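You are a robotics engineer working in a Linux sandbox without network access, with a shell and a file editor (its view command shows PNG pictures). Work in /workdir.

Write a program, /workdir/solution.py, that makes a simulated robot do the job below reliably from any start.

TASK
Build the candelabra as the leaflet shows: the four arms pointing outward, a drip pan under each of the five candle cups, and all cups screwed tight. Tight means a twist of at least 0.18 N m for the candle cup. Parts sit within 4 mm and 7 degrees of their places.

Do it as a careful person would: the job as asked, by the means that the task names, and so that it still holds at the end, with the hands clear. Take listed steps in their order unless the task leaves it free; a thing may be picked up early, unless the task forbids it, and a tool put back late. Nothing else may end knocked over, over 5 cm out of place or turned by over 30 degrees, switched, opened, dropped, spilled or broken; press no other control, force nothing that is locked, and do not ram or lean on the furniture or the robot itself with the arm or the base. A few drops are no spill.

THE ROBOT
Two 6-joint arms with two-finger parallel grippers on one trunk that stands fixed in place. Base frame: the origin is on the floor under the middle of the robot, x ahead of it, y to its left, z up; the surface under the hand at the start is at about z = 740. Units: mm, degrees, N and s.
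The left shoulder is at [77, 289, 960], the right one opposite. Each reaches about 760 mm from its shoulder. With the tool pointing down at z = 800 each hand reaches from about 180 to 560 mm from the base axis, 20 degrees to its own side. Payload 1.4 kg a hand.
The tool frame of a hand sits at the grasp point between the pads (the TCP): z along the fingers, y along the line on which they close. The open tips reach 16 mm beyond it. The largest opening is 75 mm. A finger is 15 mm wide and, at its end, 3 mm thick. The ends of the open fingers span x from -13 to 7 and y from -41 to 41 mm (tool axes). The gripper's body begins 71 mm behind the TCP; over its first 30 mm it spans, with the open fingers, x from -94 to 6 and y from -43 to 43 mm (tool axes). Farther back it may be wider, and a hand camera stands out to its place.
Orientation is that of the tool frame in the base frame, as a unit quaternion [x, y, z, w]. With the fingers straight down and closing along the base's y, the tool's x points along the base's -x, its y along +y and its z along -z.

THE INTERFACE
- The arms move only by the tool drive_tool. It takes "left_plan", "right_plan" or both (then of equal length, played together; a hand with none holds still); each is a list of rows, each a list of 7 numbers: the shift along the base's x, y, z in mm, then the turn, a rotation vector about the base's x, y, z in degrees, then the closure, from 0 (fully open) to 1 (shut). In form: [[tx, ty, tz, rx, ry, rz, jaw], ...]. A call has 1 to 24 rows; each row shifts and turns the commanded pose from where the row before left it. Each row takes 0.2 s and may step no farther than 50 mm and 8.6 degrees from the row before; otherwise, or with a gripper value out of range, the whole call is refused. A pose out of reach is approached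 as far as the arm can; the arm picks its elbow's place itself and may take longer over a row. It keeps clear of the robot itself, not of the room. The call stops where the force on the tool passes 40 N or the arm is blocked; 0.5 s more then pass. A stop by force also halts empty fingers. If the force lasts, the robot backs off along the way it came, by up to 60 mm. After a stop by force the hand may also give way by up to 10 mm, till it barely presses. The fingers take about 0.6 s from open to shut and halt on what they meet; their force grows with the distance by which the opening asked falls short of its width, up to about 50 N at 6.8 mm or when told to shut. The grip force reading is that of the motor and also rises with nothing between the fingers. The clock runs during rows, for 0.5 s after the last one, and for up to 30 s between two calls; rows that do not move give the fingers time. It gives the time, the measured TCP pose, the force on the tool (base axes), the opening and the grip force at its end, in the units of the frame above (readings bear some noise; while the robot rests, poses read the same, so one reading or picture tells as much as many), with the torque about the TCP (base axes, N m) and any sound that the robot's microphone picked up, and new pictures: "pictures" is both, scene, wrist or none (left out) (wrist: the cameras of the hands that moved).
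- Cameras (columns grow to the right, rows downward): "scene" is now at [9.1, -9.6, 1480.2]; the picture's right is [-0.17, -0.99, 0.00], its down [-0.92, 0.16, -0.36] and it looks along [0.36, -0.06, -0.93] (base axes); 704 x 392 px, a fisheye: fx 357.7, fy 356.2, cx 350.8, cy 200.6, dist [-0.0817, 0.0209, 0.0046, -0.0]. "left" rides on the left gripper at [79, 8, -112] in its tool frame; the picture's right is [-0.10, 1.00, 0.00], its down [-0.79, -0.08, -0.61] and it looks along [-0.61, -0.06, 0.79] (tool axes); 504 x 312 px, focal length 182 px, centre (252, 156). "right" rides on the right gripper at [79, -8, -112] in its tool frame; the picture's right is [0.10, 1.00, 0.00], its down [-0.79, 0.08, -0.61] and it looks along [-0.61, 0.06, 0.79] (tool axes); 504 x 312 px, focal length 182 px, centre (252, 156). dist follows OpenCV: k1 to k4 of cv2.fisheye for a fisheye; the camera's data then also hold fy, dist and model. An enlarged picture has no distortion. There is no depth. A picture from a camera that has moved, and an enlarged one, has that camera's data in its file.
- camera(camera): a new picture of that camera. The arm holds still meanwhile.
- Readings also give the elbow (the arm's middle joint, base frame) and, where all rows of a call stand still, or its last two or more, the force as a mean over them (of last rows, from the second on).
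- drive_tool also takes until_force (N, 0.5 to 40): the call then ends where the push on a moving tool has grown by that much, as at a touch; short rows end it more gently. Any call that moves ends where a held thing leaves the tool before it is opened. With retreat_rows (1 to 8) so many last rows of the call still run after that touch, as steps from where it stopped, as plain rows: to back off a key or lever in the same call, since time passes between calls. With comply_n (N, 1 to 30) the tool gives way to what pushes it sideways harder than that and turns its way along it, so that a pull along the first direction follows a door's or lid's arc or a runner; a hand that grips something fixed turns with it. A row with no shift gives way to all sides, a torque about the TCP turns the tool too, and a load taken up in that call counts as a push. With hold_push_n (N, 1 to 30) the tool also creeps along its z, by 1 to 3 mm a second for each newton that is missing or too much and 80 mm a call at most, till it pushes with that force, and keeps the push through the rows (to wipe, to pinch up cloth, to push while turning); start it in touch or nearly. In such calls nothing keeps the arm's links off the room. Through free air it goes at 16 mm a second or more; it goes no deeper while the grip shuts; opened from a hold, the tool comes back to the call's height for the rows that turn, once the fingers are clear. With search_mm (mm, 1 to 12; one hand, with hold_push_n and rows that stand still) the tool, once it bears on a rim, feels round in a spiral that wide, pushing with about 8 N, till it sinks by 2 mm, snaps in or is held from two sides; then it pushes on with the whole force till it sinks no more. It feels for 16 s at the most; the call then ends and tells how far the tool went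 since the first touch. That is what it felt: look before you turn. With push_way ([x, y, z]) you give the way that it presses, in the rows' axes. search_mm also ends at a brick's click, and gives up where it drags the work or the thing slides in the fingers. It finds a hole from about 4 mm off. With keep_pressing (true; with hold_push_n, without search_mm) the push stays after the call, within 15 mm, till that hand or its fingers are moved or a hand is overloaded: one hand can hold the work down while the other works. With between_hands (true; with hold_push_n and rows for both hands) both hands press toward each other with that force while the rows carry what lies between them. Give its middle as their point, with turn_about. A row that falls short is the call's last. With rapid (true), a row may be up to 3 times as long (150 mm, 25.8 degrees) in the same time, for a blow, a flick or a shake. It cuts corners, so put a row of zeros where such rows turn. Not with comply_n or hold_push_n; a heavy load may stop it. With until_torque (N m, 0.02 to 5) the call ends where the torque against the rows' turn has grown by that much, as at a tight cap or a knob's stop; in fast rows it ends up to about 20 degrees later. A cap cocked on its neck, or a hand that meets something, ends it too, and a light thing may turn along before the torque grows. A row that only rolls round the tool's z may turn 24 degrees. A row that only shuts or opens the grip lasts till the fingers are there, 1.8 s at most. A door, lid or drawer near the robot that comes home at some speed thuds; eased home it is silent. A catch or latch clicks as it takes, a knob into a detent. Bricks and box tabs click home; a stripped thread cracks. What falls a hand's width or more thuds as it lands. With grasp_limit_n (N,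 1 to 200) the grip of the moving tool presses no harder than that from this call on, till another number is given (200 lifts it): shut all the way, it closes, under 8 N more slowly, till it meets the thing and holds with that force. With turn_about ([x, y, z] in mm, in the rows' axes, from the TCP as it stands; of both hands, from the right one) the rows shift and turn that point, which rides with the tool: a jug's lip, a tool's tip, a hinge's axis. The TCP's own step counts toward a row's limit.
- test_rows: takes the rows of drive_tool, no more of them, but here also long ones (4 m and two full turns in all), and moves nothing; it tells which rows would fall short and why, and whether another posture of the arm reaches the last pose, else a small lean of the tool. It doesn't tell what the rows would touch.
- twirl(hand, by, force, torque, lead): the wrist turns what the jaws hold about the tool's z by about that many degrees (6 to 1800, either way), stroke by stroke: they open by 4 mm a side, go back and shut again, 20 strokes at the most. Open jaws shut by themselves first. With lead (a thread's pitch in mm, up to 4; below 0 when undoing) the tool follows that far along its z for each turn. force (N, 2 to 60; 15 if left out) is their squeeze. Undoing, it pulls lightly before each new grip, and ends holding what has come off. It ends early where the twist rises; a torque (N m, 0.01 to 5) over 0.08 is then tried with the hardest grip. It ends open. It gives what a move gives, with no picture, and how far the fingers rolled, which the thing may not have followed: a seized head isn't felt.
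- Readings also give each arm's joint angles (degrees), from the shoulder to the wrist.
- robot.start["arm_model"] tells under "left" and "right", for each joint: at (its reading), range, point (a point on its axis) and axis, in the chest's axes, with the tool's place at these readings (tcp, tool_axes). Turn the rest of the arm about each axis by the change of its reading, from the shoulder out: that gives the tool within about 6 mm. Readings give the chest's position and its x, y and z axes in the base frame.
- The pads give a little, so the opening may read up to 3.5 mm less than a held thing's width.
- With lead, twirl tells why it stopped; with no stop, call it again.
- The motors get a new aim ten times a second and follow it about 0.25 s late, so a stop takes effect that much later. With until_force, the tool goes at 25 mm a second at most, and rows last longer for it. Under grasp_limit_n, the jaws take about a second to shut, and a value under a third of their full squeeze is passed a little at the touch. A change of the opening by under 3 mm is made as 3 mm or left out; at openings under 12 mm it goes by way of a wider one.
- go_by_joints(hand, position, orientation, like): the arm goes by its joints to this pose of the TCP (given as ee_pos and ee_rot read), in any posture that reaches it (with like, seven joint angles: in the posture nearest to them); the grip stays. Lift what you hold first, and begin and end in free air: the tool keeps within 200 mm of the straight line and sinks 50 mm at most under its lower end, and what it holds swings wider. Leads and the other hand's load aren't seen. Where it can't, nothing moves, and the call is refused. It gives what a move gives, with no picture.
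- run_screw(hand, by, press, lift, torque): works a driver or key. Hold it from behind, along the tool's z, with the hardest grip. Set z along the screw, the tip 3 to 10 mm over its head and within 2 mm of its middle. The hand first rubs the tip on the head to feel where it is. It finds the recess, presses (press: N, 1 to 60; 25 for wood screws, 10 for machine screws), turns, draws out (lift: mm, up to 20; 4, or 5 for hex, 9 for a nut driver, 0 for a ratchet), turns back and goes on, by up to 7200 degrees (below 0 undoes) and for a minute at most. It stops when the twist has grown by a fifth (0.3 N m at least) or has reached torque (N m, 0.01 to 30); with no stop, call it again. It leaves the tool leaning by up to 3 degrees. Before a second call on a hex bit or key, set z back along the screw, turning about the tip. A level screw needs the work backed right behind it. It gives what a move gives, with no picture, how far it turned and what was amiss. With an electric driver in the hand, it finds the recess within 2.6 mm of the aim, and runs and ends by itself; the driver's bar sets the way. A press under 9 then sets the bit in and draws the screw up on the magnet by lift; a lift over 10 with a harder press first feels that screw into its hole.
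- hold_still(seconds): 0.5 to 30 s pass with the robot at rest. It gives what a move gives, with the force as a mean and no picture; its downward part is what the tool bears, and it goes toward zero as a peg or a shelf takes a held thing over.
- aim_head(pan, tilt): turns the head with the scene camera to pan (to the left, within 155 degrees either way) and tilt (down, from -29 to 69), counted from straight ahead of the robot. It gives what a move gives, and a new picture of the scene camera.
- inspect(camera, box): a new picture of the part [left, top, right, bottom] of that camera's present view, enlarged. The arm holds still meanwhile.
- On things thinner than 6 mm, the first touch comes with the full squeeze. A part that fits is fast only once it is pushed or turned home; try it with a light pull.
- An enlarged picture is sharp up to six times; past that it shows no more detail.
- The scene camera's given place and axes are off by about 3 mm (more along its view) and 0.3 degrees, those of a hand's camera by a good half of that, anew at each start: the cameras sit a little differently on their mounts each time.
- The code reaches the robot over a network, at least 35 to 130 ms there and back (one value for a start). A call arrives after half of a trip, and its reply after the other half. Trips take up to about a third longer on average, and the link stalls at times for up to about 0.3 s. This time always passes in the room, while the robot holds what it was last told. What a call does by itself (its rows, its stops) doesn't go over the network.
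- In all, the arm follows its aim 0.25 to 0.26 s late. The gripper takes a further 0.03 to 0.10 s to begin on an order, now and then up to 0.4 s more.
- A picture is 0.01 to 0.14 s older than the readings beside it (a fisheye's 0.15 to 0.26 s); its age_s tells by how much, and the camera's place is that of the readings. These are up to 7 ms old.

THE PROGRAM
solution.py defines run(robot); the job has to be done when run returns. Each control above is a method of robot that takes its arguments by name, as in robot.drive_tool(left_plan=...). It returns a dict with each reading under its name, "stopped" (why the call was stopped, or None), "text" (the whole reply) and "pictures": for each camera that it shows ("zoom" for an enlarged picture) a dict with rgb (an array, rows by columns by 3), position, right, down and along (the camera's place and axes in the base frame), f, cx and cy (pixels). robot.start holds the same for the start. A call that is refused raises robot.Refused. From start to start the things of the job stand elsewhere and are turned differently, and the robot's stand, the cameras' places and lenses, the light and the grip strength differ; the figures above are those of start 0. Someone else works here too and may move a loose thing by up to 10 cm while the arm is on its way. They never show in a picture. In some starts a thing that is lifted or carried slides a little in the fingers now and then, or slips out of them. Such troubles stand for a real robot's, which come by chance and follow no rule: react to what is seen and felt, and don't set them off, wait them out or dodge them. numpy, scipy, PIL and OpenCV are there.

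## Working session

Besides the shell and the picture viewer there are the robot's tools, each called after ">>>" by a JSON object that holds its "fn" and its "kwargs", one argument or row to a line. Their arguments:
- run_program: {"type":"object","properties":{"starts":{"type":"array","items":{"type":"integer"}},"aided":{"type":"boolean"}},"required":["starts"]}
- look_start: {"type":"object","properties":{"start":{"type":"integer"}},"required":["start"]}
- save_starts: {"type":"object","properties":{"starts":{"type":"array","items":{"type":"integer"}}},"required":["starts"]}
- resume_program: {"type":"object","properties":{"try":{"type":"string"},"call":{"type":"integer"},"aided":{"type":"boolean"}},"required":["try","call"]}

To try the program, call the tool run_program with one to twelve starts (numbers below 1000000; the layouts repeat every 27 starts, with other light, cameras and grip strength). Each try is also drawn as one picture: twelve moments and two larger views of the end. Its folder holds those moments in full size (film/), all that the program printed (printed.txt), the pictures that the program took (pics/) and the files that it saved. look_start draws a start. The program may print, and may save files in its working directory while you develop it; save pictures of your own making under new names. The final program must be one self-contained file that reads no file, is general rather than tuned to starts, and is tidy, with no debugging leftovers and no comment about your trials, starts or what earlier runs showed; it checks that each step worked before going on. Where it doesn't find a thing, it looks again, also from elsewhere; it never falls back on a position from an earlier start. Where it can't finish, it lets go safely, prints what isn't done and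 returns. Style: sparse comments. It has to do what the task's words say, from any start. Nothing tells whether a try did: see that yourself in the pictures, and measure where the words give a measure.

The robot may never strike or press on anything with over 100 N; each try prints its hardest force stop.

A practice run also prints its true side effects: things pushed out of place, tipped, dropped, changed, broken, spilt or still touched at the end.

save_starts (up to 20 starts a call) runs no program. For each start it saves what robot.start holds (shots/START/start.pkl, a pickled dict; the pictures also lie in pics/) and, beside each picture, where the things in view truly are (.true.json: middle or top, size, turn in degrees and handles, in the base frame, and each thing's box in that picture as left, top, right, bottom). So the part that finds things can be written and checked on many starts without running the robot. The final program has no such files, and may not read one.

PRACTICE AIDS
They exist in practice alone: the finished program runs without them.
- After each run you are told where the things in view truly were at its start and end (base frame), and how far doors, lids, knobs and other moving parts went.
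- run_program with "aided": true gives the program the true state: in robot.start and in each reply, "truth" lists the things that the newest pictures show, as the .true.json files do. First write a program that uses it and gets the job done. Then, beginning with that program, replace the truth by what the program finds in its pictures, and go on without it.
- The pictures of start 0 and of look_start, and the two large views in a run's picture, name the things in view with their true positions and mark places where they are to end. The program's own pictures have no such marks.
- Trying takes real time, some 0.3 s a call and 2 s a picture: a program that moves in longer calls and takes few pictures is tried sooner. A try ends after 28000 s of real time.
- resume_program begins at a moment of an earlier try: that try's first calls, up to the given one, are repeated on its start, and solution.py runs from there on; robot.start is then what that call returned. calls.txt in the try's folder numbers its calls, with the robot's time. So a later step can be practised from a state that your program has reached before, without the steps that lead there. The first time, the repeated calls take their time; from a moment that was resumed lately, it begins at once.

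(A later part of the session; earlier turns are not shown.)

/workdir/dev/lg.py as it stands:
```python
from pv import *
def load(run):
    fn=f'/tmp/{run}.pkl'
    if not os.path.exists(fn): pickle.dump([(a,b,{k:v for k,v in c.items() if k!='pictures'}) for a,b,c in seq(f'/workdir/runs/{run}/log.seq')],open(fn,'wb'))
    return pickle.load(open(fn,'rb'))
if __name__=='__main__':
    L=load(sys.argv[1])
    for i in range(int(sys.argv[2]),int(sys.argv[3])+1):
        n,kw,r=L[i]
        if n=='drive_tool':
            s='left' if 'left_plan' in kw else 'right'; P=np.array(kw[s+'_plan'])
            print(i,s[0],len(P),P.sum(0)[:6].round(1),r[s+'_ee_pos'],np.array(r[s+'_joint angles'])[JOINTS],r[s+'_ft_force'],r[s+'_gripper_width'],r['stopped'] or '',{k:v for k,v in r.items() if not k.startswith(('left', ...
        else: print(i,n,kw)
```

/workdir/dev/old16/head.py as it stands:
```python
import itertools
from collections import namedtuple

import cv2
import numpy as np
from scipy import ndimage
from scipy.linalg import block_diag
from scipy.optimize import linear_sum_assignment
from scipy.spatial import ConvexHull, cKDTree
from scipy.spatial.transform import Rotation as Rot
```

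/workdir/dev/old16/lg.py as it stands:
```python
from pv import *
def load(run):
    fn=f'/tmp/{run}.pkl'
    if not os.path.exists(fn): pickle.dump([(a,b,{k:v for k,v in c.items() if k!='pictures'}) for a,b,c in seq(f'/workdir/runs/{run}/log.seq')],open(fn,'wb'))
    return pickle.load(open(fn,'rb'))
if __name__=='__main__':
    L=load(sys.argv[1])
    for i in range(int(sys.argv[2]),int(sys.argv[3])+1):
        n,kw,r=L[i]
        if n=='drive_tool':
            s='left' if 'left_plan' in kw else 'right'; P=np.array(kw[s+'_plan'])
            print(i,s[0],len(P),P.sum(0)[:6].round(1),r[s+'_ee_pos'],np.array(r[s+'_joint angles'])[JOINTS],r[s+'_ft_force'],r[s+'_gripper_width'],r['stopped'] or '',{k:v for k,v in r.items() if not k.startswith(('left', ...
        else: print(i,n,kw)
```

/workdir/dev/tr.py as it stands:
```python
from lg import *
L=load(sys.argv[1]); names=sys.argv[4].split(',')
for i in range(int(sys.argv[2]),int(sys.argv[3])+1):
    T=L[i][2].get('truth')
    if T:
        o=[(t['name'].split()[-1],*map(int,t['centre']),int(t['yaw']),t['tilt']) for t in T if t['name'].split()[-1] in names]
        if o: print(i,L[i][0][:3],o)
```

View /tmp/m.png

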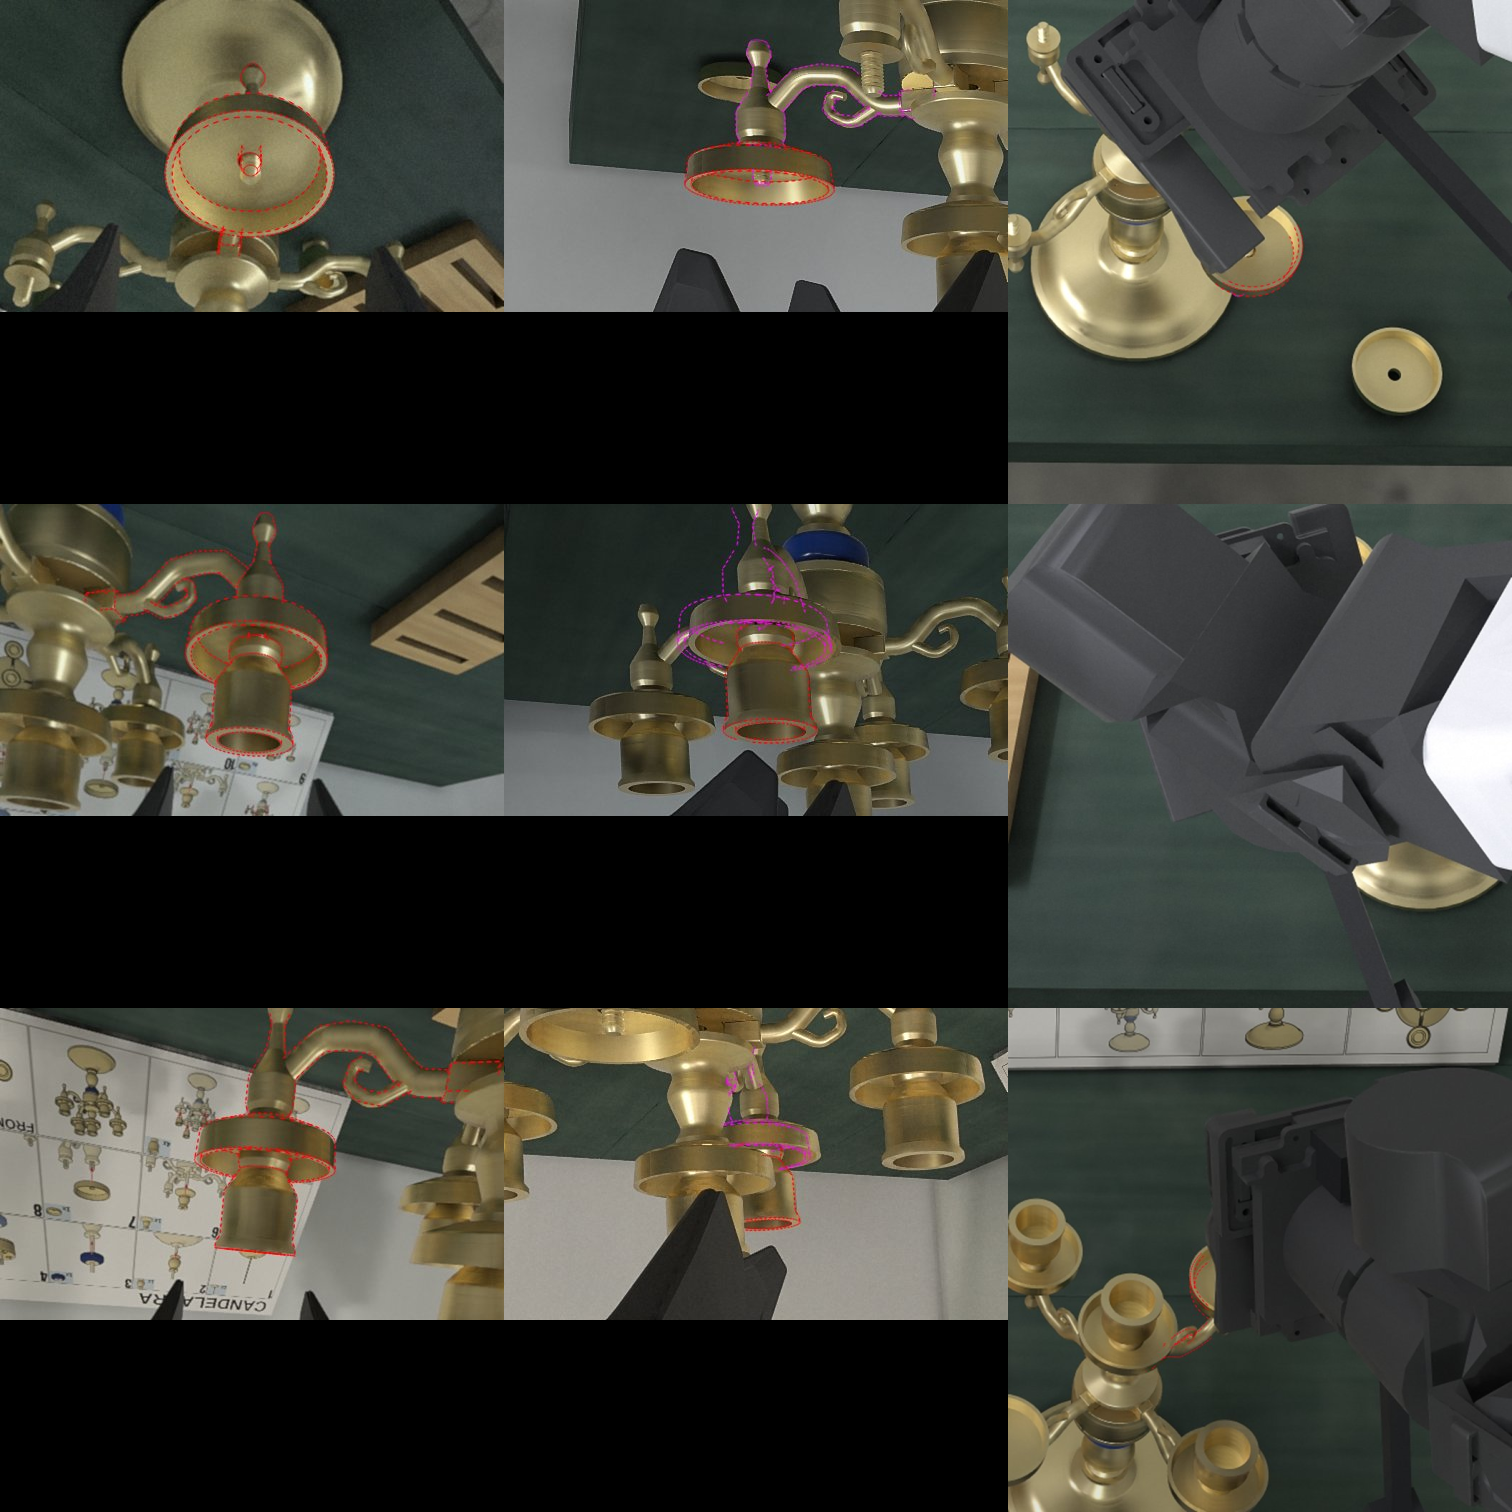

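```bash
cd /workdir/runs/019_start5; awk '/^254 t.*INSERT/{c=1} c' dbg.txt | awk '/^363 t.*TROUBLE/{exit} 1' | cut -c1-150 | (head -72; echo ...; tail -22); cd /workdir/dev;  python3 tr.py 019_start5 262 300 hub,arm | sed "s/('arm', [0-9]*, -*[0-9]*, 766, -*[0-9]*, 0)//g" | awk '{k=$0; sub(/^[0-9]+ [a-z]+ /,"",k); if(k!=p) print; p=k}'
```

```text
254 t318 INSERT arm [361.  56. 839.]
     travel left [327.  84. 917.]
     p 256 l 27 [323.1  81.7 917.4] st [0.3 2.3 3.9] F [ 1.1 -1.2 -2.3] T 0.02 w 6.5 el 120 off [-14.47   6.85  54.22]
     p 257 l 1 [326.8  84.6 916.9] st [0.2 1.8 3.9] F [ 1.5 -1.  -1.1] T -0.01 w 6.5 el 121 off [-10.5    9.65  53.99]
     m 258 left arm q0.76 n61 [-0.08  0.44  0.12] [0.01 0.02 0.47] 
     m 259 right foot+ q0.82 n133 [ 0.42  0.55 -0.53] [ 0.07 -0.08 -0.  ] 
     m 260 left foot+ q0.73 n93 [-0.08  0.16  0.18] [-0.68  0.24  0.25] 
     m 261 left hub q0.79 n61 [ 0.28  0.14 -0.16] [-0.43  0.4   0.01] 
     m 261 left foot q0.86 n8 [ 0.2   0.22 -0.01] [-0.14  0.16 -0.1 ] 
     p 262 l 4 [339.9  78.3 895.5] st [-1.9 -1.6  2.2] F [ 0.2 -0.8  0. ] T 0.05 w 6.5 el 122 off [ 2.25  3.36 32.76]
     p 263 l 1 [337.   74.3 893.1] st [-1.  -0.9  2.9] F [-1.   1.4 -1.3] T -0.04 w 6.5 el 122 off [-0.81 -0.76 30.33]
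     m 264 left arm q0.73 n59 [0.04 0.42 0.18] [-0.09 -0.08  0.65] 
     m 265 left hub q0.86 n27 [-1.06 -0.63 -0.48] [-0.37  0.09  0.1 ] 
     m 265 left foot q0.86 n34 [-0.68 -0.09  0.25] [ 0.02 -0.07 -0.08] 
     m 265 left arm q0.72 n44 [0.45 0.71 0.07] [-0.04  0.03  1.53] 
     m 266 right hub q0.89 n65 [ 0.19  0.78 -0.58] [ 0.17 -0.44  0.17] 
     m 266 right foot q0.93 n22 [ 0.08 -0.08  0.01] [-0.   -0.04  0.03] 
     m 266 right arm q0.83 n56 [-0.64 -0.55 -0.53] [-0.29  0.07 -1.6 ] 
266 t329   measure [ 0.08 30.32  0.2 ] [ 0.17  0.11 30.32] sd [0.42 0.71 0.33] F [-1.   1.4 -1.3] w 6.5
     p 267 l 1 [338.6  74.5 890.4] st [-1.8 -0.5  2.5] F [-0.1 -0.1 -0.6] T 0.0 w 6.5 el 122 off [ 0.75 -0.36 27.87]
     p 268 l 1 [337.1  75.7 887.8] st [-1.  -1.3  2.7] F [ 0.3 -0.1  0.4] T 0.03 w 6.5 el 123 off [-0.64  0.9  25.35]
     p 269 l 1 [337.1  74.9 887.9] st [-0.3 -1.3  2.7] F [-0.6  1.2 -0.7] T 0.0 w 6.5 el 123 off [-0.63  0.1  25.45]
     p 270 l 1 [337.7  74.4 888. ] st [-0.1 -0.8  2.7] F [-2.3  0.7 -1. ] T -0.02 w 6.5 el 123 off [ 0.01 -0.41 25.6 ]
     p 271 l 1 [338.1  74.2 887.9] st [-0.4 -0.1  2.8] F [-2.1  1.5 -0.1] T 0.0 w 6.5 el 123 off [ 0.32 -0.64 25.44]
     p 272 l 1 [339.4  75.3 886.7] st [-1.8 -1.2  1.5] F [ 0.2 -0.1  0.2] T 0.01 w 6.5 el 123 off [ 1.77  0.59 24.22]
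     p 273 l 1 [340.4  73.1 885.9] st [-2.8  1.  -0.2] F [-0.3 -0.1  2.8] T -0.01 w 6.5 el 123 off [ 2.91 -1.77 23.63]
     p 274 l 1 [342.8  71.7 884.9] st [-5.2  2.3 -1.8] F [-2.   1.1  7.8] T 0.01 w 6.5 el 124 off [ 5.64 -3.35 23.18]
     p 275 l 1 [344.1  71.6 885.8] st [-1.6  0.1  1. ] F [-3.5  0.5  1.1] T 0.05 w 6.5 el 122 off [ 6.53 -3.3  23.54]
     m 276 left hub q0.88 n30 [ 0.98  1.21 -0.73] [-0.18 -0.06  0.1 ] 
     m 276 left foot q0.86 n37 [-0.3   0.24  0.22] [ 0.   -0.13 -0.06] 
     m 276 left arm q0.71 n45 [0.65 0.87 0.21] [-0.2  -0.25  2.26] 
     m 277 right hub q0.87 n66 [ 0.35  0.63 -0.25] [ 0.28 -0.14 -0.1 ] 
     m 277 right foot q0.89 n23 [ 0.16  0.03 -0.03] [-0.01  0.02 -0.06] 
     m 277 right arm q0.80 n51 [-0.75 -0.45 -0.36] [ 0.15  0.07 -2.29] 
277 t337   measure [ 6.98 23.65  0.26] [ 6.   -3.53 23.66] sd [0.35 0.67 0.31] F [-3.5  0.5  1.1] w 6.5
     p 278 l 1 [343.   70.6 887.6] st [-0.5 -0.8  1.5] F [-1.2  1.4 -0.8] T 0.01 w 6.5 el 122 off [ 5.42 -3.42 24.88]
     p 279 l 2 [338.6  75.1 891.1] st [-1.4 -1.4  3.9] F [ 0.8 -1.8  0.3] T 0.0 w 6.5 el 122 off [ 0.9   0.8  28.51]
     p 280 l 1 [337.3  75.1 893.1] st [-1.  -2.   4.5] F [ 0.8 -0.2 -0.9] T -0.04 w 6.5 el 123 off [-0.35  0.77 30.41]
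     m 281 left arm q0.74 n62 [0.58 0.39 0.39] [-0.56 -0.53  1.4 ] 
     m 282 left hub q0.85 n28 [-0.44 -1.03  0.7 ] [-0.25 -0.07  0.15] 
     m 282 left foot q0.84 n34 [-0.33 -0.05  0.24] [-0.05 -0.26 -0.06] 
     m 282 left arm q0.74 n47 [ 0.26 -0.02  0.06] [-0.13 -0.12  0.35] 
     m 283 right hub q0.90 n66 [ 0.2   0.43 -0.15] [ 0.29 -0.21 -0.06] 
     m 283 right foot q0.94 n23 [-0.03 -0.08  0.03] [ 0.01 -0.04  0.06] 
     m 283 right arm q0.81 n56 [-0.5  -0.21 -0.69] [-0.49  0.12 -2.12] 
283 t340   measure [ 1.83 29.85  0.01] [ 0.39  1.98 29.84] sd [0.34 0.59 0.3 ] F [ 0.8 -0.2 -0.9] w 6.5
     p 284 l 1 [337.2  74.2 891.6] st [-0.7 -1.7  2.9] F [-1.4 -0.3 -0.6] T 0.01 w 6.5 el 122 off [-0.22 -0.1  29.14]
     p 285 l 1 [337.5  74.9 887.2] st [-0.8 -2.1  3.6] F [-0.5  0.7  0.5] T -0.05 w 6.5 el 123 off [ 0.1   0.61 24.7 ]
     p 286 l 1 [337.2  74.4 887.6] st [-0.6 -2.1  4. ] F [ 0.3 -0.1 -1.5] T -0.01 w 6.5 el 123 off [-0.17  0.02 25.17]
     p 287 l 1 [338.   74.4 885.9] st [-1.4 -2.2  3.2] F [-1.4  2.  -0.4] T 0.02 w 6.5 el 123 off [ 0.65  0.09 23.5 ]
     p 288 l 1 [339.2  72.4 885.1] st [-2.6 -0.2  1.4] F [-1.7  0.8  3.2] T -0.04 w 6.5 el 124 off [ 2.02 -2.03 23.03]
     p 289 l 1 [340.5  71.8 885.8] st [-1.9 -1.4  2.3] F [ 0.   0.5 -0.4] T 0.0 w 6.5 el 123 off [ 3.23 -2.7  23.68]
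     m 290 left hub q0.85 n26 [ 0.36  0.53 -0.37] [-0.15  0.1   0.1 ] 
     m 290 left foot q0.85 n35 [-0.19  0.16  0.14] [-0.19 -0.26 -0.07] 
     m 290 left arm q0.75 n48 [0.5  0.15 0.28] [-0.43 -0.36  1.  ] 
     m 291 right hub q0.88 n64 [ 0.26  0.39 -0.09] [ 0.36 -0.14 -0.07] 
     m 291 right foot q0.94 n24 [-0.02 -0.06  0.02] [0.03 0.03 0.04] 
     m 291 right arm q0.77 n55 [-0.65 -0.78 -0.18] [-0.35  0.3  -2.1 ] 
291 t346   measure [ 4.42 23.87  0.55] [ 2.78 -3.31 23.88] sd [0.34 0.69 0.31] F [ 0.   0.5 -0.4] w 6.5
     p 292 l 1 [340.7  70.6 887.6] st [-1.4 -1.   2.9] F [-1.7  2.1 -0.9] T -0.01 w 6.5 el 122 off [ 3.05 -4.14 25.29]
     p 293 l 1 [336.9  74.6 893. ] st [-0.7 -1.1  3.3] F [ 2.3 -1.  -1.2] T 0.0 w 6.5 el 122 off [-0.49  0.44 30.58]
     m 294 left arm q0.73 n61 [0.47 0.34 0.31] [-0.41 -0.46  1.19] 
     m 295 left hub q0.85 n26 [-0.44 -0.99 -0.09] [-0.17 -0.06 -0.06] 
     m 295 left foot q0.85 n34 [-0.52 -0.    0.17] [ 0.04 -0.22 -0.06] 
     m 295 left arm q0.73 n46 [0.08 0.14 0.11] [-0.12 -0.1   0.28] 
     m 296 right hub q0.89 n65 [ 0.21  0.34 -0.05] [ 0.3  -0.09  0.14] 
     m 296 right foot q0.93 n22 [ 0.03 -0.07  0.02] [ 0.   -0.04  0.04] 
     m 296 right arm q0.81 n54 [-0.58 -0.38 -0.49] [ 0.04  0.17 -1.9 ] 
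296 t348   measure [ 1.41 30.28  0.24] [ 0.21  1.6  30.27] sd [0.32 0.57 0.3 ] F [ 2.3 -1.  -1.2] w 6.5
     p 297 l 1 [339.   74.5 889.3] st [-1.1 -1.2  4. ] F [ 1.3 -1.2 -1.5] T 0.03 w 6.5 el 122 off [ 1.69  0.47 26.73]
     p 298 l 1 [339.2  73.9 889. ] st [-1.8 -0.7  3. ] F [ 0.6 -0.8 -0.3] T -0.01 w 6.5 el 123 off [ 1.85 -0.31 26.5 ]
     p 299 l 1 [339.1  74.2 887.8] st [-2.3 -0.5  3.2] F [ 0.   0.  -0.9] T -0.03 w 6.5 el 123 off [ 1.75 -0.   25.3 ]
...
     m 350 left arm q0.76 n48 [ 0.51 -0.03  0.31] [-0.59 -0.48  0.72] 
     m 351 right hub q0.88 n65 [ 0.27 -0.03  0.05] [0.4  0.16 0.17] 
     m 351 right foot q0.86 n22 [ 0.21 -0.02 -0.02] [ 0.01  0.05 -0.04] 
     m 351 right arm q0.77 n55 [-0.7  -0.6  -0.13] [-0.1   0.24 -1.39] 
351 t384   measure [ 6.91 23.72  0.45] [ 4.22 -5.31 23.76] sd [0.32 0.65 0.29] F [-2.1  2.5  2.9] w 6.5
     p 352 l 1 [341.6  69.5 887. ] st [-0.9 -1.4  3.7] F [-1.3  1.1 -2. ] T 0.03 w 6.5 el 122 off [ 3.93 -5.18 24.76]
352 t385   inserted [ 6.63 24.73  0.26] [-1.3  1.1 -2. ]
352 t385 TROUBLE the arm would not go on ['fill_one', 'insert', 'insert']
352 t385 PUT arm
     travel left [453. 197. 819.]
     p 353 l 7 [452.6 196.5 819.3] st [-1.2 -1.3  3.3] F [-0.9  0.7 -0.1] T 0.03 w 7.8 el 118
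     m 354 left arm q0.23 n17 [1.74 1.25 0.32] [ 1.76  2.38 -3.12] BAD
     m 354 left arm q0.45 n12 [10.58 -3.8   5.32] [ 7.05 26.46 -5.  ] BAD
     p 355 l 11 [456.  195.  769.5] st [-4.6  0.1 -1.1] F [ 0.8 -0.3  2.4] T 0.03 w 7.0 el 121
     p 356 l 1 [457.3 194.1 767.2] st [-5.9  1.  -1.3] F [-0.7 -0.4  2.8] T 0.05 w 7.0 el 121
     p 357 l 1 [458.  194.6 766.1] st [-6.6  0.5 -2.7] F [0.6 0.9 3.4] T 0.0 w 6.8 el 122
     p 358 l 1 [459.4 193.6 763. ] st [-8.   1.5 -2.1] F [ 0.1 -0.5  4. ] T 0.01 w 6.8 el 122
     p 359 l 1 [459.9 193.3 761.5] st [-8.5  1.8 -3.1] F [-0.7  0.5  4.6] T 0.01 w 6.5 el 122
     p 360 l 1 [461.2 192.9 761.5] st [-5.9  0.5 -2.1] F [-2.7  1.6  5.8] T -0.01 w 6.5 el 121
     p 361 l 2 [461.3 192.9 761.8] st [-6.   0.5 -2.4] F [ 0.1  0.6 -0.8] T 0.02 w 23.7 el 121
     p 362 l 4 [456.4 193.  806.5] st [-1.2  0.4  3.1] F [ 0.3  1.3 -1.3] T -0.05 w 23.7 el 118
     m 363 left arm q0.18 n20 [-8.06 -1.32 -0.46] [ 0.34 -0.17 -0.48] BAD
262 dri [('hub', 376, 45, 850, 50, 0), , , ('arm', 342, 78, 898, 138, 1), ]
263 dri [('hub', 376, 45, 850, 50, 0), , , ('arm', 340, 75, 895, 138, 1), ]
264 ins [('hub', 376, 45, 850, 50, 0), , , ('arm', 340, 75, 895, 138, 0), ]
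267 dri [('hub', 376, 45, 850, 50, 0), , , ('arm', 340, 75, 893, 138, 0), ]
268 dri [('hub', 376, 45, 850, 50, 0), , , ('arm', 339, 75, 890, 139, 1), ]
270 dri [('hub', 376, 45, 850, 50, 0), , , ('arm', 340, 74, 890, 139, 0), ]
272 dri [('hub', 376, 45, 850, 50, 0), , , ('arm', 340, 74, 889, 139, 0), ]
273 dri [('hub', 376, 45, 850, 50, 0), , , ('arm', 342, 73, 889, 139, 1), ]
274 dri [('hub', 377, 45, 850, 50, 0), , , ('arm', 344, 71, 888, 139, 2), ]
275 dri [('hub', 376, 45, 850, 50, 0), , , ('arm', 345, 70, 889, 139, 1), ]
278 dri [('hub', 376, 45, 850, 50, 0), , , ('arm', 345, 71, 890, 139, 0), ]
279 dri [('hub', 376, 45, 850, 50, 0), , , ('arm', 340, 75, 893, 138, 0), ]
280 dri [('hub', 376, 45, 850, 50, 0), , , ('arm', 340, 76, 895, 138, 1), ]
284 dri [('hub', 376, 45, 850, 50, 0), , , ('arm', 339, 74, 894, 138, 0), ]
285 dri [('hub', 376, 45, 850, 50, 0), , , ('arm', 339, 74, 890, 138, 0), ]
286 dri [('hub', 376, 45, 850, 50, 0), , , ('arm', 338, 74, 890, 137, 1), ]
287 dri [('hub', 376, 45, 850, 50, 0), , , ('arm', 339, 73, 889, 137, 1), ]
288 dri [('hub', 376, 45, 850, 50, 0), , , ('arm', 341, 72, 888, 138, 1), ]
289 dri [('hub', 376, 45, 850, 50, 0), , , ('arm', 342, 71, 888, 138, 1), ]
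290 ins [('hub', 376, 45, 850, 50, 0), , , ('arm', 342, 71, 889, 138, 1), ]
292 dri [('hub', 376, 45, 850, 50, 0), , , ('arm', 342, 70, 890, 138, 1), ]
293 dri [('hub', 376, 45, 850, 50, 0), , , ('arm', 339, 75, 895, 138, 0), ]
297 dri [('hub', 376, 45, 850, 50, 0), , , ('arm', 340, 73, 892, 138, 0), ]
298 dri [('hub', 376, 45, 850, 50, 0), , , ('arm', 340, 72, 892, 138, 1), ]
299 dri [('hub', 376, 45, 850, 50, 0), , , ('arm', 340, 73, 890, 138, 1), ]
300 dri [('hub', 376, 45, 850, 50, 0), , , ('arm', 339, 74, 890, 138, 0), ]
```

```bash
cd /workdir/dev; cat mk.sh; wc -l *.py; cat head.py kin.py
```

```text
#!/bin/bash
cd /workdir/dev; cat head.py kin.py shapes.py > ../solution.py; printf '\n\n' >> ../solution.py; cat vision.py parts.py world.py hand.py finder.py plans.py bench.py job.py "$@" >> ../solution.py; python3 -m py_compile ../solution.py; rm -rf ../__pycache__
    46 an1.py
    15 an10.py
    24 an2.py
    14 an3.py
    91 an4.py
    19 an5.py
    45 an6.py
    16 an7.py
    32 an8.py
    15 an9.py
    60 base.py
   312 bench.py
     6 d7.py
    12 dbg.py
    29 dims0.py
    61 dj.py
    15 e1.py
    23 e2.py
    36 e3.py
   181 finder.py
   227 hand.py
    12 head.py
     9 ins.py
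   409 job.py
   106 kin.py
    17 lay.py
    10 ld.py
    13 lg.py
    72 mock.py
    44 parts.py
   139 plans.py
    19 pv.py
    38 rec.py
   101 shapes.py
    15 t.py
    13 t2.py
    10 t3.py
     9 t4.py
     7 tr.py
   174 vision.py
   133 world.py
    75 x1.py
    15 x2.py
    13 x3.py
    26 x4.py
    24 x5.py
    32 x6.py
    11 x7.py
    14 x8.py
  2839 total
import itertools
from collections import namedtuple
from contextlib import contextmanager

import cv2
import numpy as np
from scipy import ndimage
from scipy.linalg import block_diag
from scipy.optimize import linear_sum_assignment
from scipy.spatial import ConvexHull, cKDTree
from scipy.spatial.transform import Rotation as Rot

UP = np.array([0.0, 0.0, 1.0])
JOINTS = [0, 1, 3, 4, 5, 6]


def rot(v):
    """Rotation matrix of a rotation vector in radians."""
    a = float(np.sqrt(v[0] * v[0] + v[1] * v[1] + v[2] * v[2]))
    if a < 1e-12:
        return np.eye(3)
    x, y, z = v[0] / a, v[1] / a, v[2] / a
    k = np.array([[0, -z, y], [z, 0, -x], [-y, x, 0]])
    return np.eye(3) + np.sin(a) * k + (1 - np.cos(a)) * k @ k


def rotvec(m):
    return Rot.from_matrix(m).as_rotvec()


def rz(deg):
    return rot([0, 0, np.radians(deg)])


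def ry(deg):
    return rot([0, np.radians(deg), 0])


def pose(r, p):
    t = np.eye(4)
    t[:3, :3] = r
    t[:3, 3] = p
    return t


def inv(t):
    return pose(t[:3, :3].T, -t[:3, :3].T @ t[:3, 3])


def tool_rot(heading, lean):
    """Fingers down, leaning forward by lean, with the hand camera behind them along heading."""
    return rz(heading) @ ry(180 - lean)


def bearing(v):
    return np.degrees(np.arctan2(v[..., 1], v[..., 0]))


def wrapped(deg):
    return (deg + 180) % 360 - 180


class Chain:
    """An arm: a yaw joint, three pitch joints, a side joint and a roll joint."""

    def __init__(self, model, chest):
        self.at = np.array(model["at"])[JOINTS]
        self.range = np.array(model["range"])[JOINTS]
        self.point = np.array(model["point"])[JOINTS] + chest
        axis = np.array(model["axis"])[JOINTS]
        self.axis = axis / np.linalg.norm(axis, axis=1, keepdims=True)
        u, _, vt = np.linalg.svd(np.array(model["tool_axes"]).T)
        self.tool = pose(u @ vt, np.array(model["tcp"]) + chest)
        wrist = self.point[5] + self.axis[5] * (self.axis[5] @ (self.point[4] - self.point[5]))
        self.wrist = (wrist - self.tool[:3, 3]) @ self.tool[:3, :3]
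        out = np.cross(self.axis[1], UP)
        self.links = np.diff((np.vstack([self.point[:4], wrist]) @ (out + 1j * UP)))
        self.sense = np.sign([self.axis[0, 2], 1, 1, 1, np.cross(self.axis[4], self.tool[:3, 2]) @ self.axis[1],
                              self.axis[5] @ self.tool[:3, 2]])
        self.zero = self.angles(self.tool[None])[0]

    def forward(self, q):
        r, p = np.eye(3), np.zeros(3)
        points, axes = [], []
        for a, c, d in zip(self.axis, self.point, np.radians(q - self.at)):
            points.append(r @ c + p)
            axes.append(r @ a)
            s = rot(a * d)
            p = p + r @ (c - s @ c)
            r = r @ s
        return pose(r, p) @ self.tool, np.array(points), np.array(axes)

    def angles(self, goals):
        wrist = goals[:, :3, 3] + goals[:, :3, :3] @ self.wrist - self.point[0]
        yaw = np.arctan2(wrist[:, 1], wrist[:, 0])
        out = np.stack([np.cos(yaw), np.sin(yaw), 0 * yaw], 1)
        side, z = np.cross(UP, out), goals[:, :3, 2]
        plane = out + 1j * UP
        way = (z * plane).sum(1)
        reach = (wrist * plane).sum(1) - self.links[0] - abs(self.links[3]) * way / (abs(way) + 1e-9)
        a, b, c = abs(self.links[1]), abs(self.links[2]), abs(reach)
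        with np.errstate(invalid="ignore"):
            upper = np.angle(reach) + np.arccos((a * a + c * c - b * b) / (2 * a * c))
            bend = np.pi - np.arccos((a * a + b * b - c * c) / (2 * a * b))
        hinge = np.cross(side, z)
        roll = np.arctan2((hinge * goals[:, :3, 1]).sum(1), -(hinge * goals[:, :3, 0]).sum(1))
        return np.degrees(np.stack([yaw, -upper, bend, upper - bend - np.angle(way), np.arcsin((z * side).sum(1)), roll], 1))

    def solve(self, goals):
        """The joint angles for tool poses, whatever the joints' ranges; NaN where too far away."""
        middle = self.range.mean(1)
        q = middle + wrapped(self.at + self.sense * (self.angles(goals.reshape(-1, 4, 4)) - self.zero) - middle)
        return q.reshape(*goals.shape[:-2], 6)

    def room(self, q):
        """How many degrees the tightest joint has left."""
        low, high = self.range[:, 0] + [0, 0, 20, 0, 12, 0], self.range[:, 1] - [0, 0, 12, 0, 12, 0]
        return np.nan_to_num(np.minimum(q - low, high - q).min(-1), nan=-99)
```

```bash
cd /workdir/dev; cat hand.py
```

```text
OPEN = 75.0
# With less bend in its elbow than this, an arm sways for a while after a move.
SWAYING = 44.0


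def hull_planes(corners, count=12):
    planes = np.unique(np.round(ConvexHull(corners).equations, 4), axis=0)
    return planes[np.arange(count) % len(planes)]


def hand_pieces():
    """Convex pieces of the hand in tool axes: their corners, and the finger that each rides on."""
    pieces = []
    for side in (1, -1):
        for pair in ((0, 1), (1, 3), (3, 4), (4, 7)):
            pieces.append(([(x, side * y, z) for z, a, b, i, o in FINGER[list(pair)] for x in (a, b) for y in (i, o)], side))
    for x, y, z in [((-94, 6), 44, (-66, -92)), ((-94, -14), 31, (-92, -115)), ((-76, -13), 31, (-115, -200)),
                    ((-15, 79), 10, (-116, -136)), ((63, 95), 24, (-95, -130)), ((-100, 10), 50, (-200, -300))]:
        pieces.append((list(itertools.product(x, (-y, y), z)), 0))
    return np.array([p for p, _ in pieces], float), np.array([side for _, side in pieces])


CORNERS, RIDES = hand_pieces()
PLANES = np.array([hull_planes(c) for c in CORNERS])


def hand_planes(narrow, wide):
    """The pieces' faces, with the fingers swept between two openings."""
    planes = PLANES.copy()
    slide = planes[..., 1] * RIDES[:, None] / 2
    planes[..., 3] -= np.maximum(slide * narrow, slide * wide)
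    return planes


def hand_gaps(points, narrow, wide):
    """Roughly how far points in tool axes are from the hand, with more allowed for away from the tips."""
    planes = hand_planes(narrow, wide)
    return (planes[..., :3] @ points.T + planes[..., 3:]).max(1).min(0) + 0.03 * np.minimum(points[:, 2], 0)


def hand_gap(at, points, narrow, wide, most=8):
    points = apply(inv(at), points)
    near = (np.abs(points - [-2, 0, -142]) < np.array([104, max(56, wide / 2 + 28), 160]) + most).all(1)
    return hand_gaps(points[near], narrow, wide).min(initial=most)


def hand_shell():
    """Points round the open hand, where the other one must not come."""
    grid = np.mgrid[-160:160:18, -126:127:18, -300:70:18].reshape(3, -1).T
    return grid[np.abs(hand_gaps(grid, 0, OPEN) - 22) < 14]


SHELL = hand_shell()


def hand_corners(at, width):
    return apply(at, (CORNERS + RIDES[:, None, None] * [0, width / 2, 0]).reshape(-1, 3))


def crossed(planes, points, eye, margin):
    """Which rays from the points to the eye pass through one of the convex pieces."""
    a = planes[..., :3] @ points.T + planes[..., 3:] - margin
    b = (planes[..., :3] @ eye + planes[..., 3] - margin)[..., None]
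    t = a / np.where(a == b, 1e-9, a - b)
    enter = np.where(a > 0, np.where(b > 0, 2, t), 0).max(1)
    leave = np.where((a <= 0) & (b > 0), t, 1).min(1)
    return (enter < leave).any(0)


def row_between(a, b):
    return np.r_[b[:3, 3] - a[:3, 3], np.degrees(rotvec(b[:3, :3] @ a[:3, :3].T))]


def gap_between(a, b):
    return np.linalg.norm(row_between(a, b).reshape(2, 3), axis=1)


def moved(t, shift):
    t = t.copy()
    t[..., :3, 3] += shift
    return t


def raised(t, dz):
    return moved(t, dz * UP)


class Hand(Body):
    """An arm whose true pose is its reading plus joint offsets, sag and a passing rest."""

    REST = spread(1.2, 0.35)
    JITTER = spread(0.3, 0.12)

    def __init__(self, robot, belief, side):
        self.robot, self.side, self.sign = robot, side, 1 if side == "left" else -1
        self.chain = Chain(robot.start["arm_model"][side], np.array(robot.start["chest position"]))
        self.error, self.strain, self.opening, self.held, self.grasped = np.zeros(21), np.zeros(3), OPEN, None, 0
        self.belief, self.parent, self.middle = belief, None, np.zeros(3)
        self.goal, self.spurned, self.found = np.eye(4), [], None
        self.slot = belief.add(self, block_diag(np.eye(6) * 1.8 ** 2, np.eye(6), np.eye(3) * 9, self.REST))
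        self.rest = slice(self.slot.stop - 6, self.slot.stop)
        self.take(robot.start)
        mount = inv(self.read) @ camera_pose(robot.start["pictures"][side])
        self.camera = Camera(robot, belief, side, self, mount, spread([1.9, 1.2, 2.1], 0.2))

    def take(self, reply):
        side = self.side
        self.read = pose(Rot.from_quat(reply[side + "_ee_rot"]).as_matrix(), reply[side + "_ee_pos"])
        self.q = np.array(reply[side + "_joint angles"])[JOINTS]
        self.width = reply[side + "_gripper_width"]
        self.force, self.torque = np.array(reply[side + "_ft_force"]), np.array(reply[side + "_torque"])
        self.basis = self.error_basis(self.q)
        self.correct(0)

    def error_basis(self, q):
        t, points, axes = self.chain.forward(q)
        jac = np.radians(np.vstack([np.cross(axes, t[:3, 3] - points).T, axes.T]))
        load = np.cross(axes, apply(t, np.array([-35, 0, -110])) - points)[:, 2] / 300
        return np.hstack([jac, jac * load, np.eye(6)[:, :3], np.eye(6)])

    def correct(self, x):
        self.error = self.error + x
        self.local = shifted(self.basis @ self.error, self.read[:3, 3]) @ self.read
        self.offsets = self.error[:6]

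    def twist(self, pivot):
        h = np.zeros((6, len(self.belief.cov)))
        h[:, self.slot] = lever(np.eye(3), self.local[:3, 3], pivot) @ self.basis
        return h

    def reading_for(self, goal):
        q, x = self.joints_for(goal), self.basis @ self.error
        for _ in range(4):
            x = x if np.isnan(q).any() else self.error_basis(q) @ self.error
            reading = pose(rot(-x[3:]) @ goal[:3, :3], goal[:3, 3] - x[:3])
            q = self.chain.solve(reading)
        return reading

    def joints_for(self, goals):
        """Nearly the joint readings that put the hand at the goals."""
        return self.chain.solve(goals) - self.offsets

    def lifted(self, t, height, inward):
        """Joints for the way from a pose up to a height, drawn in toward the shoulder as far as it takes."""
        way, toward = [], (self.chain.point[0] - t[:3, 3]) * [1, 1, 0]
        for z in np.arange(height, t[2, 3] + 5, -45)[::-1]:
            shares = inward * (z == height) + np.arange(0, 0.4, 0.03)
            q = self.joints_for(np.array([moved(t, share * toward + (z - t[2, 3]) * UP) for share in shares]))
            way += list(q[self.chain.room(q) > 0][:1])
        return way

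    def covers(self, points, eye, own):
        back = inv(self.pose)
        planes = hand_planes(self.width, self.width)
        return crossed(planes[:9] if own else planes, apply(back, points), apply(back, eye), 0.6 if own else 3)

    def note(self, reply):
        before = self.read
        self.take(reply)
        mm, deg = gap_between(before, self.read)
        keep = np.exp(-(mm / 200) ** 2 - (deg / 45) ** 2)
        self.correct(np.r_[np.zeros(15), self.error[15:] * (keep - 1)])
        self.belief.fade(self.rest, keep, (1 - keep ** 2) * self.REST + min(1, mm / 10 + deg / 2) * self.JITTER)
        return reply

    def play(self, rows, **options):
        """Plays rows, each with an opening if it has seven numbers; tells whether they were cut short."""
        for i in range(0, len(rows), 24):
            plan, before = [], self.read[:3, 3]
            for row in rows[i:i + 24]:
                self.opening = row[6] if len(row) > 6 else self.opening
                plan.append([*map(float, row[:6]), float(np.clip(1 - self.opening / OPEN, 0, 1))])
            reply = self.note(self.robot.drive_tool(**{self.side + "_plan": plan}, **options))
            if reply["stopped"] or "out of reach" in reply["text"]:
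                self.strain = np.zeros(3)
                return True
            if self.q[2] < SWAYING and i + 24 >= len(rows):
                self.note(self.robot.hold_still(seconds=1 + (SWAYING - self.q[2]) / 8))
            self.strain = self.strain + np.sum(plan, 0)[:3] + before - self.read[:3, 3]
        return False

    def follow(self, readings, mm, deg, opening=None, **options):
        """Steps from the present reading through the given ones, so a steady sag is made up for."""
        rows, stops = [], np.array([self.read, *readings])
        elbow = np.nan_to_num(self.chain.solve(stops)[:, 2], nan=15)
        bends = np.abs(np.diff(np.minimum(elbow, SWAYING + 8)))
        for a, b, bend in zip(stops, readings, bends):
            count = int(np.ceil(max(*gap_between(a, b) / [mm, deg], bend / 1.5, 0.01)))
            rows += [row_between(a, b) / count] * count
        if opening:
            rows[len(rows) // 3] = np.r_[rows[len(rows) // 3], opening]
        return self.play(rows, **options)

    def move(self, *goals, mm=12, deg=4, **options):
        return self.follow([self.reading_for(goal) for goal in goals], mm, deg, **options)

    def settle(self, goal, mm, deg=0.7, point=np.zeros(3)):
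        """Corrects the pose till the point, in tool axes, is that near its place."""
        strain = self.strain
        for _ in range(4):
            near = np.linalg.norm((apply(goal, point) - apply(self.pose, point)) * [1, 1, 0.6]) < mm
            if near and gap_between(self.pose, goal)[1] < deg or np.linalg.norm(self.strain - strain) > 5:
                break
            self.move(goal, mm=8)
        return gap_between(self.pose, goal)[0] < mm + 3

    def relax(self, strain):
        """Takes back the part of the command that only pressed."""
        self.move(moved(self.pose, strain - self.strain))

    def lower(self, depth, push=3.5):
        """Goes down by the depth, or till the load rests on something with that push."""
        bottom, strain, bias = self.pose[2, 3] - depth, self.strain, self.force[2]
        if depth > 12:
            self.move(raised(self.pose, 7 - depth), mm=5, until_force=push + 6)
            strain = self.strain
        while self.pose[2, 3] > bottom + 0.7:
            lag, force = strain - self.strain, self.force[2] - bias
            if lag[2] > 4 + push or lag[2] > 1.5 and (force > push or np.linalg.norm(lag[:2]) > 3):
                return self.relax(strain - [0, 0, 1])
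            if self.play([np.r_[0, 0, -min(2.5, self.pose[2, 3] - bottom + 0.3), 0, 0, 0]]):
                break

    def grip(self, opening, **options):
        return self.play([np.r_[np.zeros(6), opening]] * 2, **options)
```

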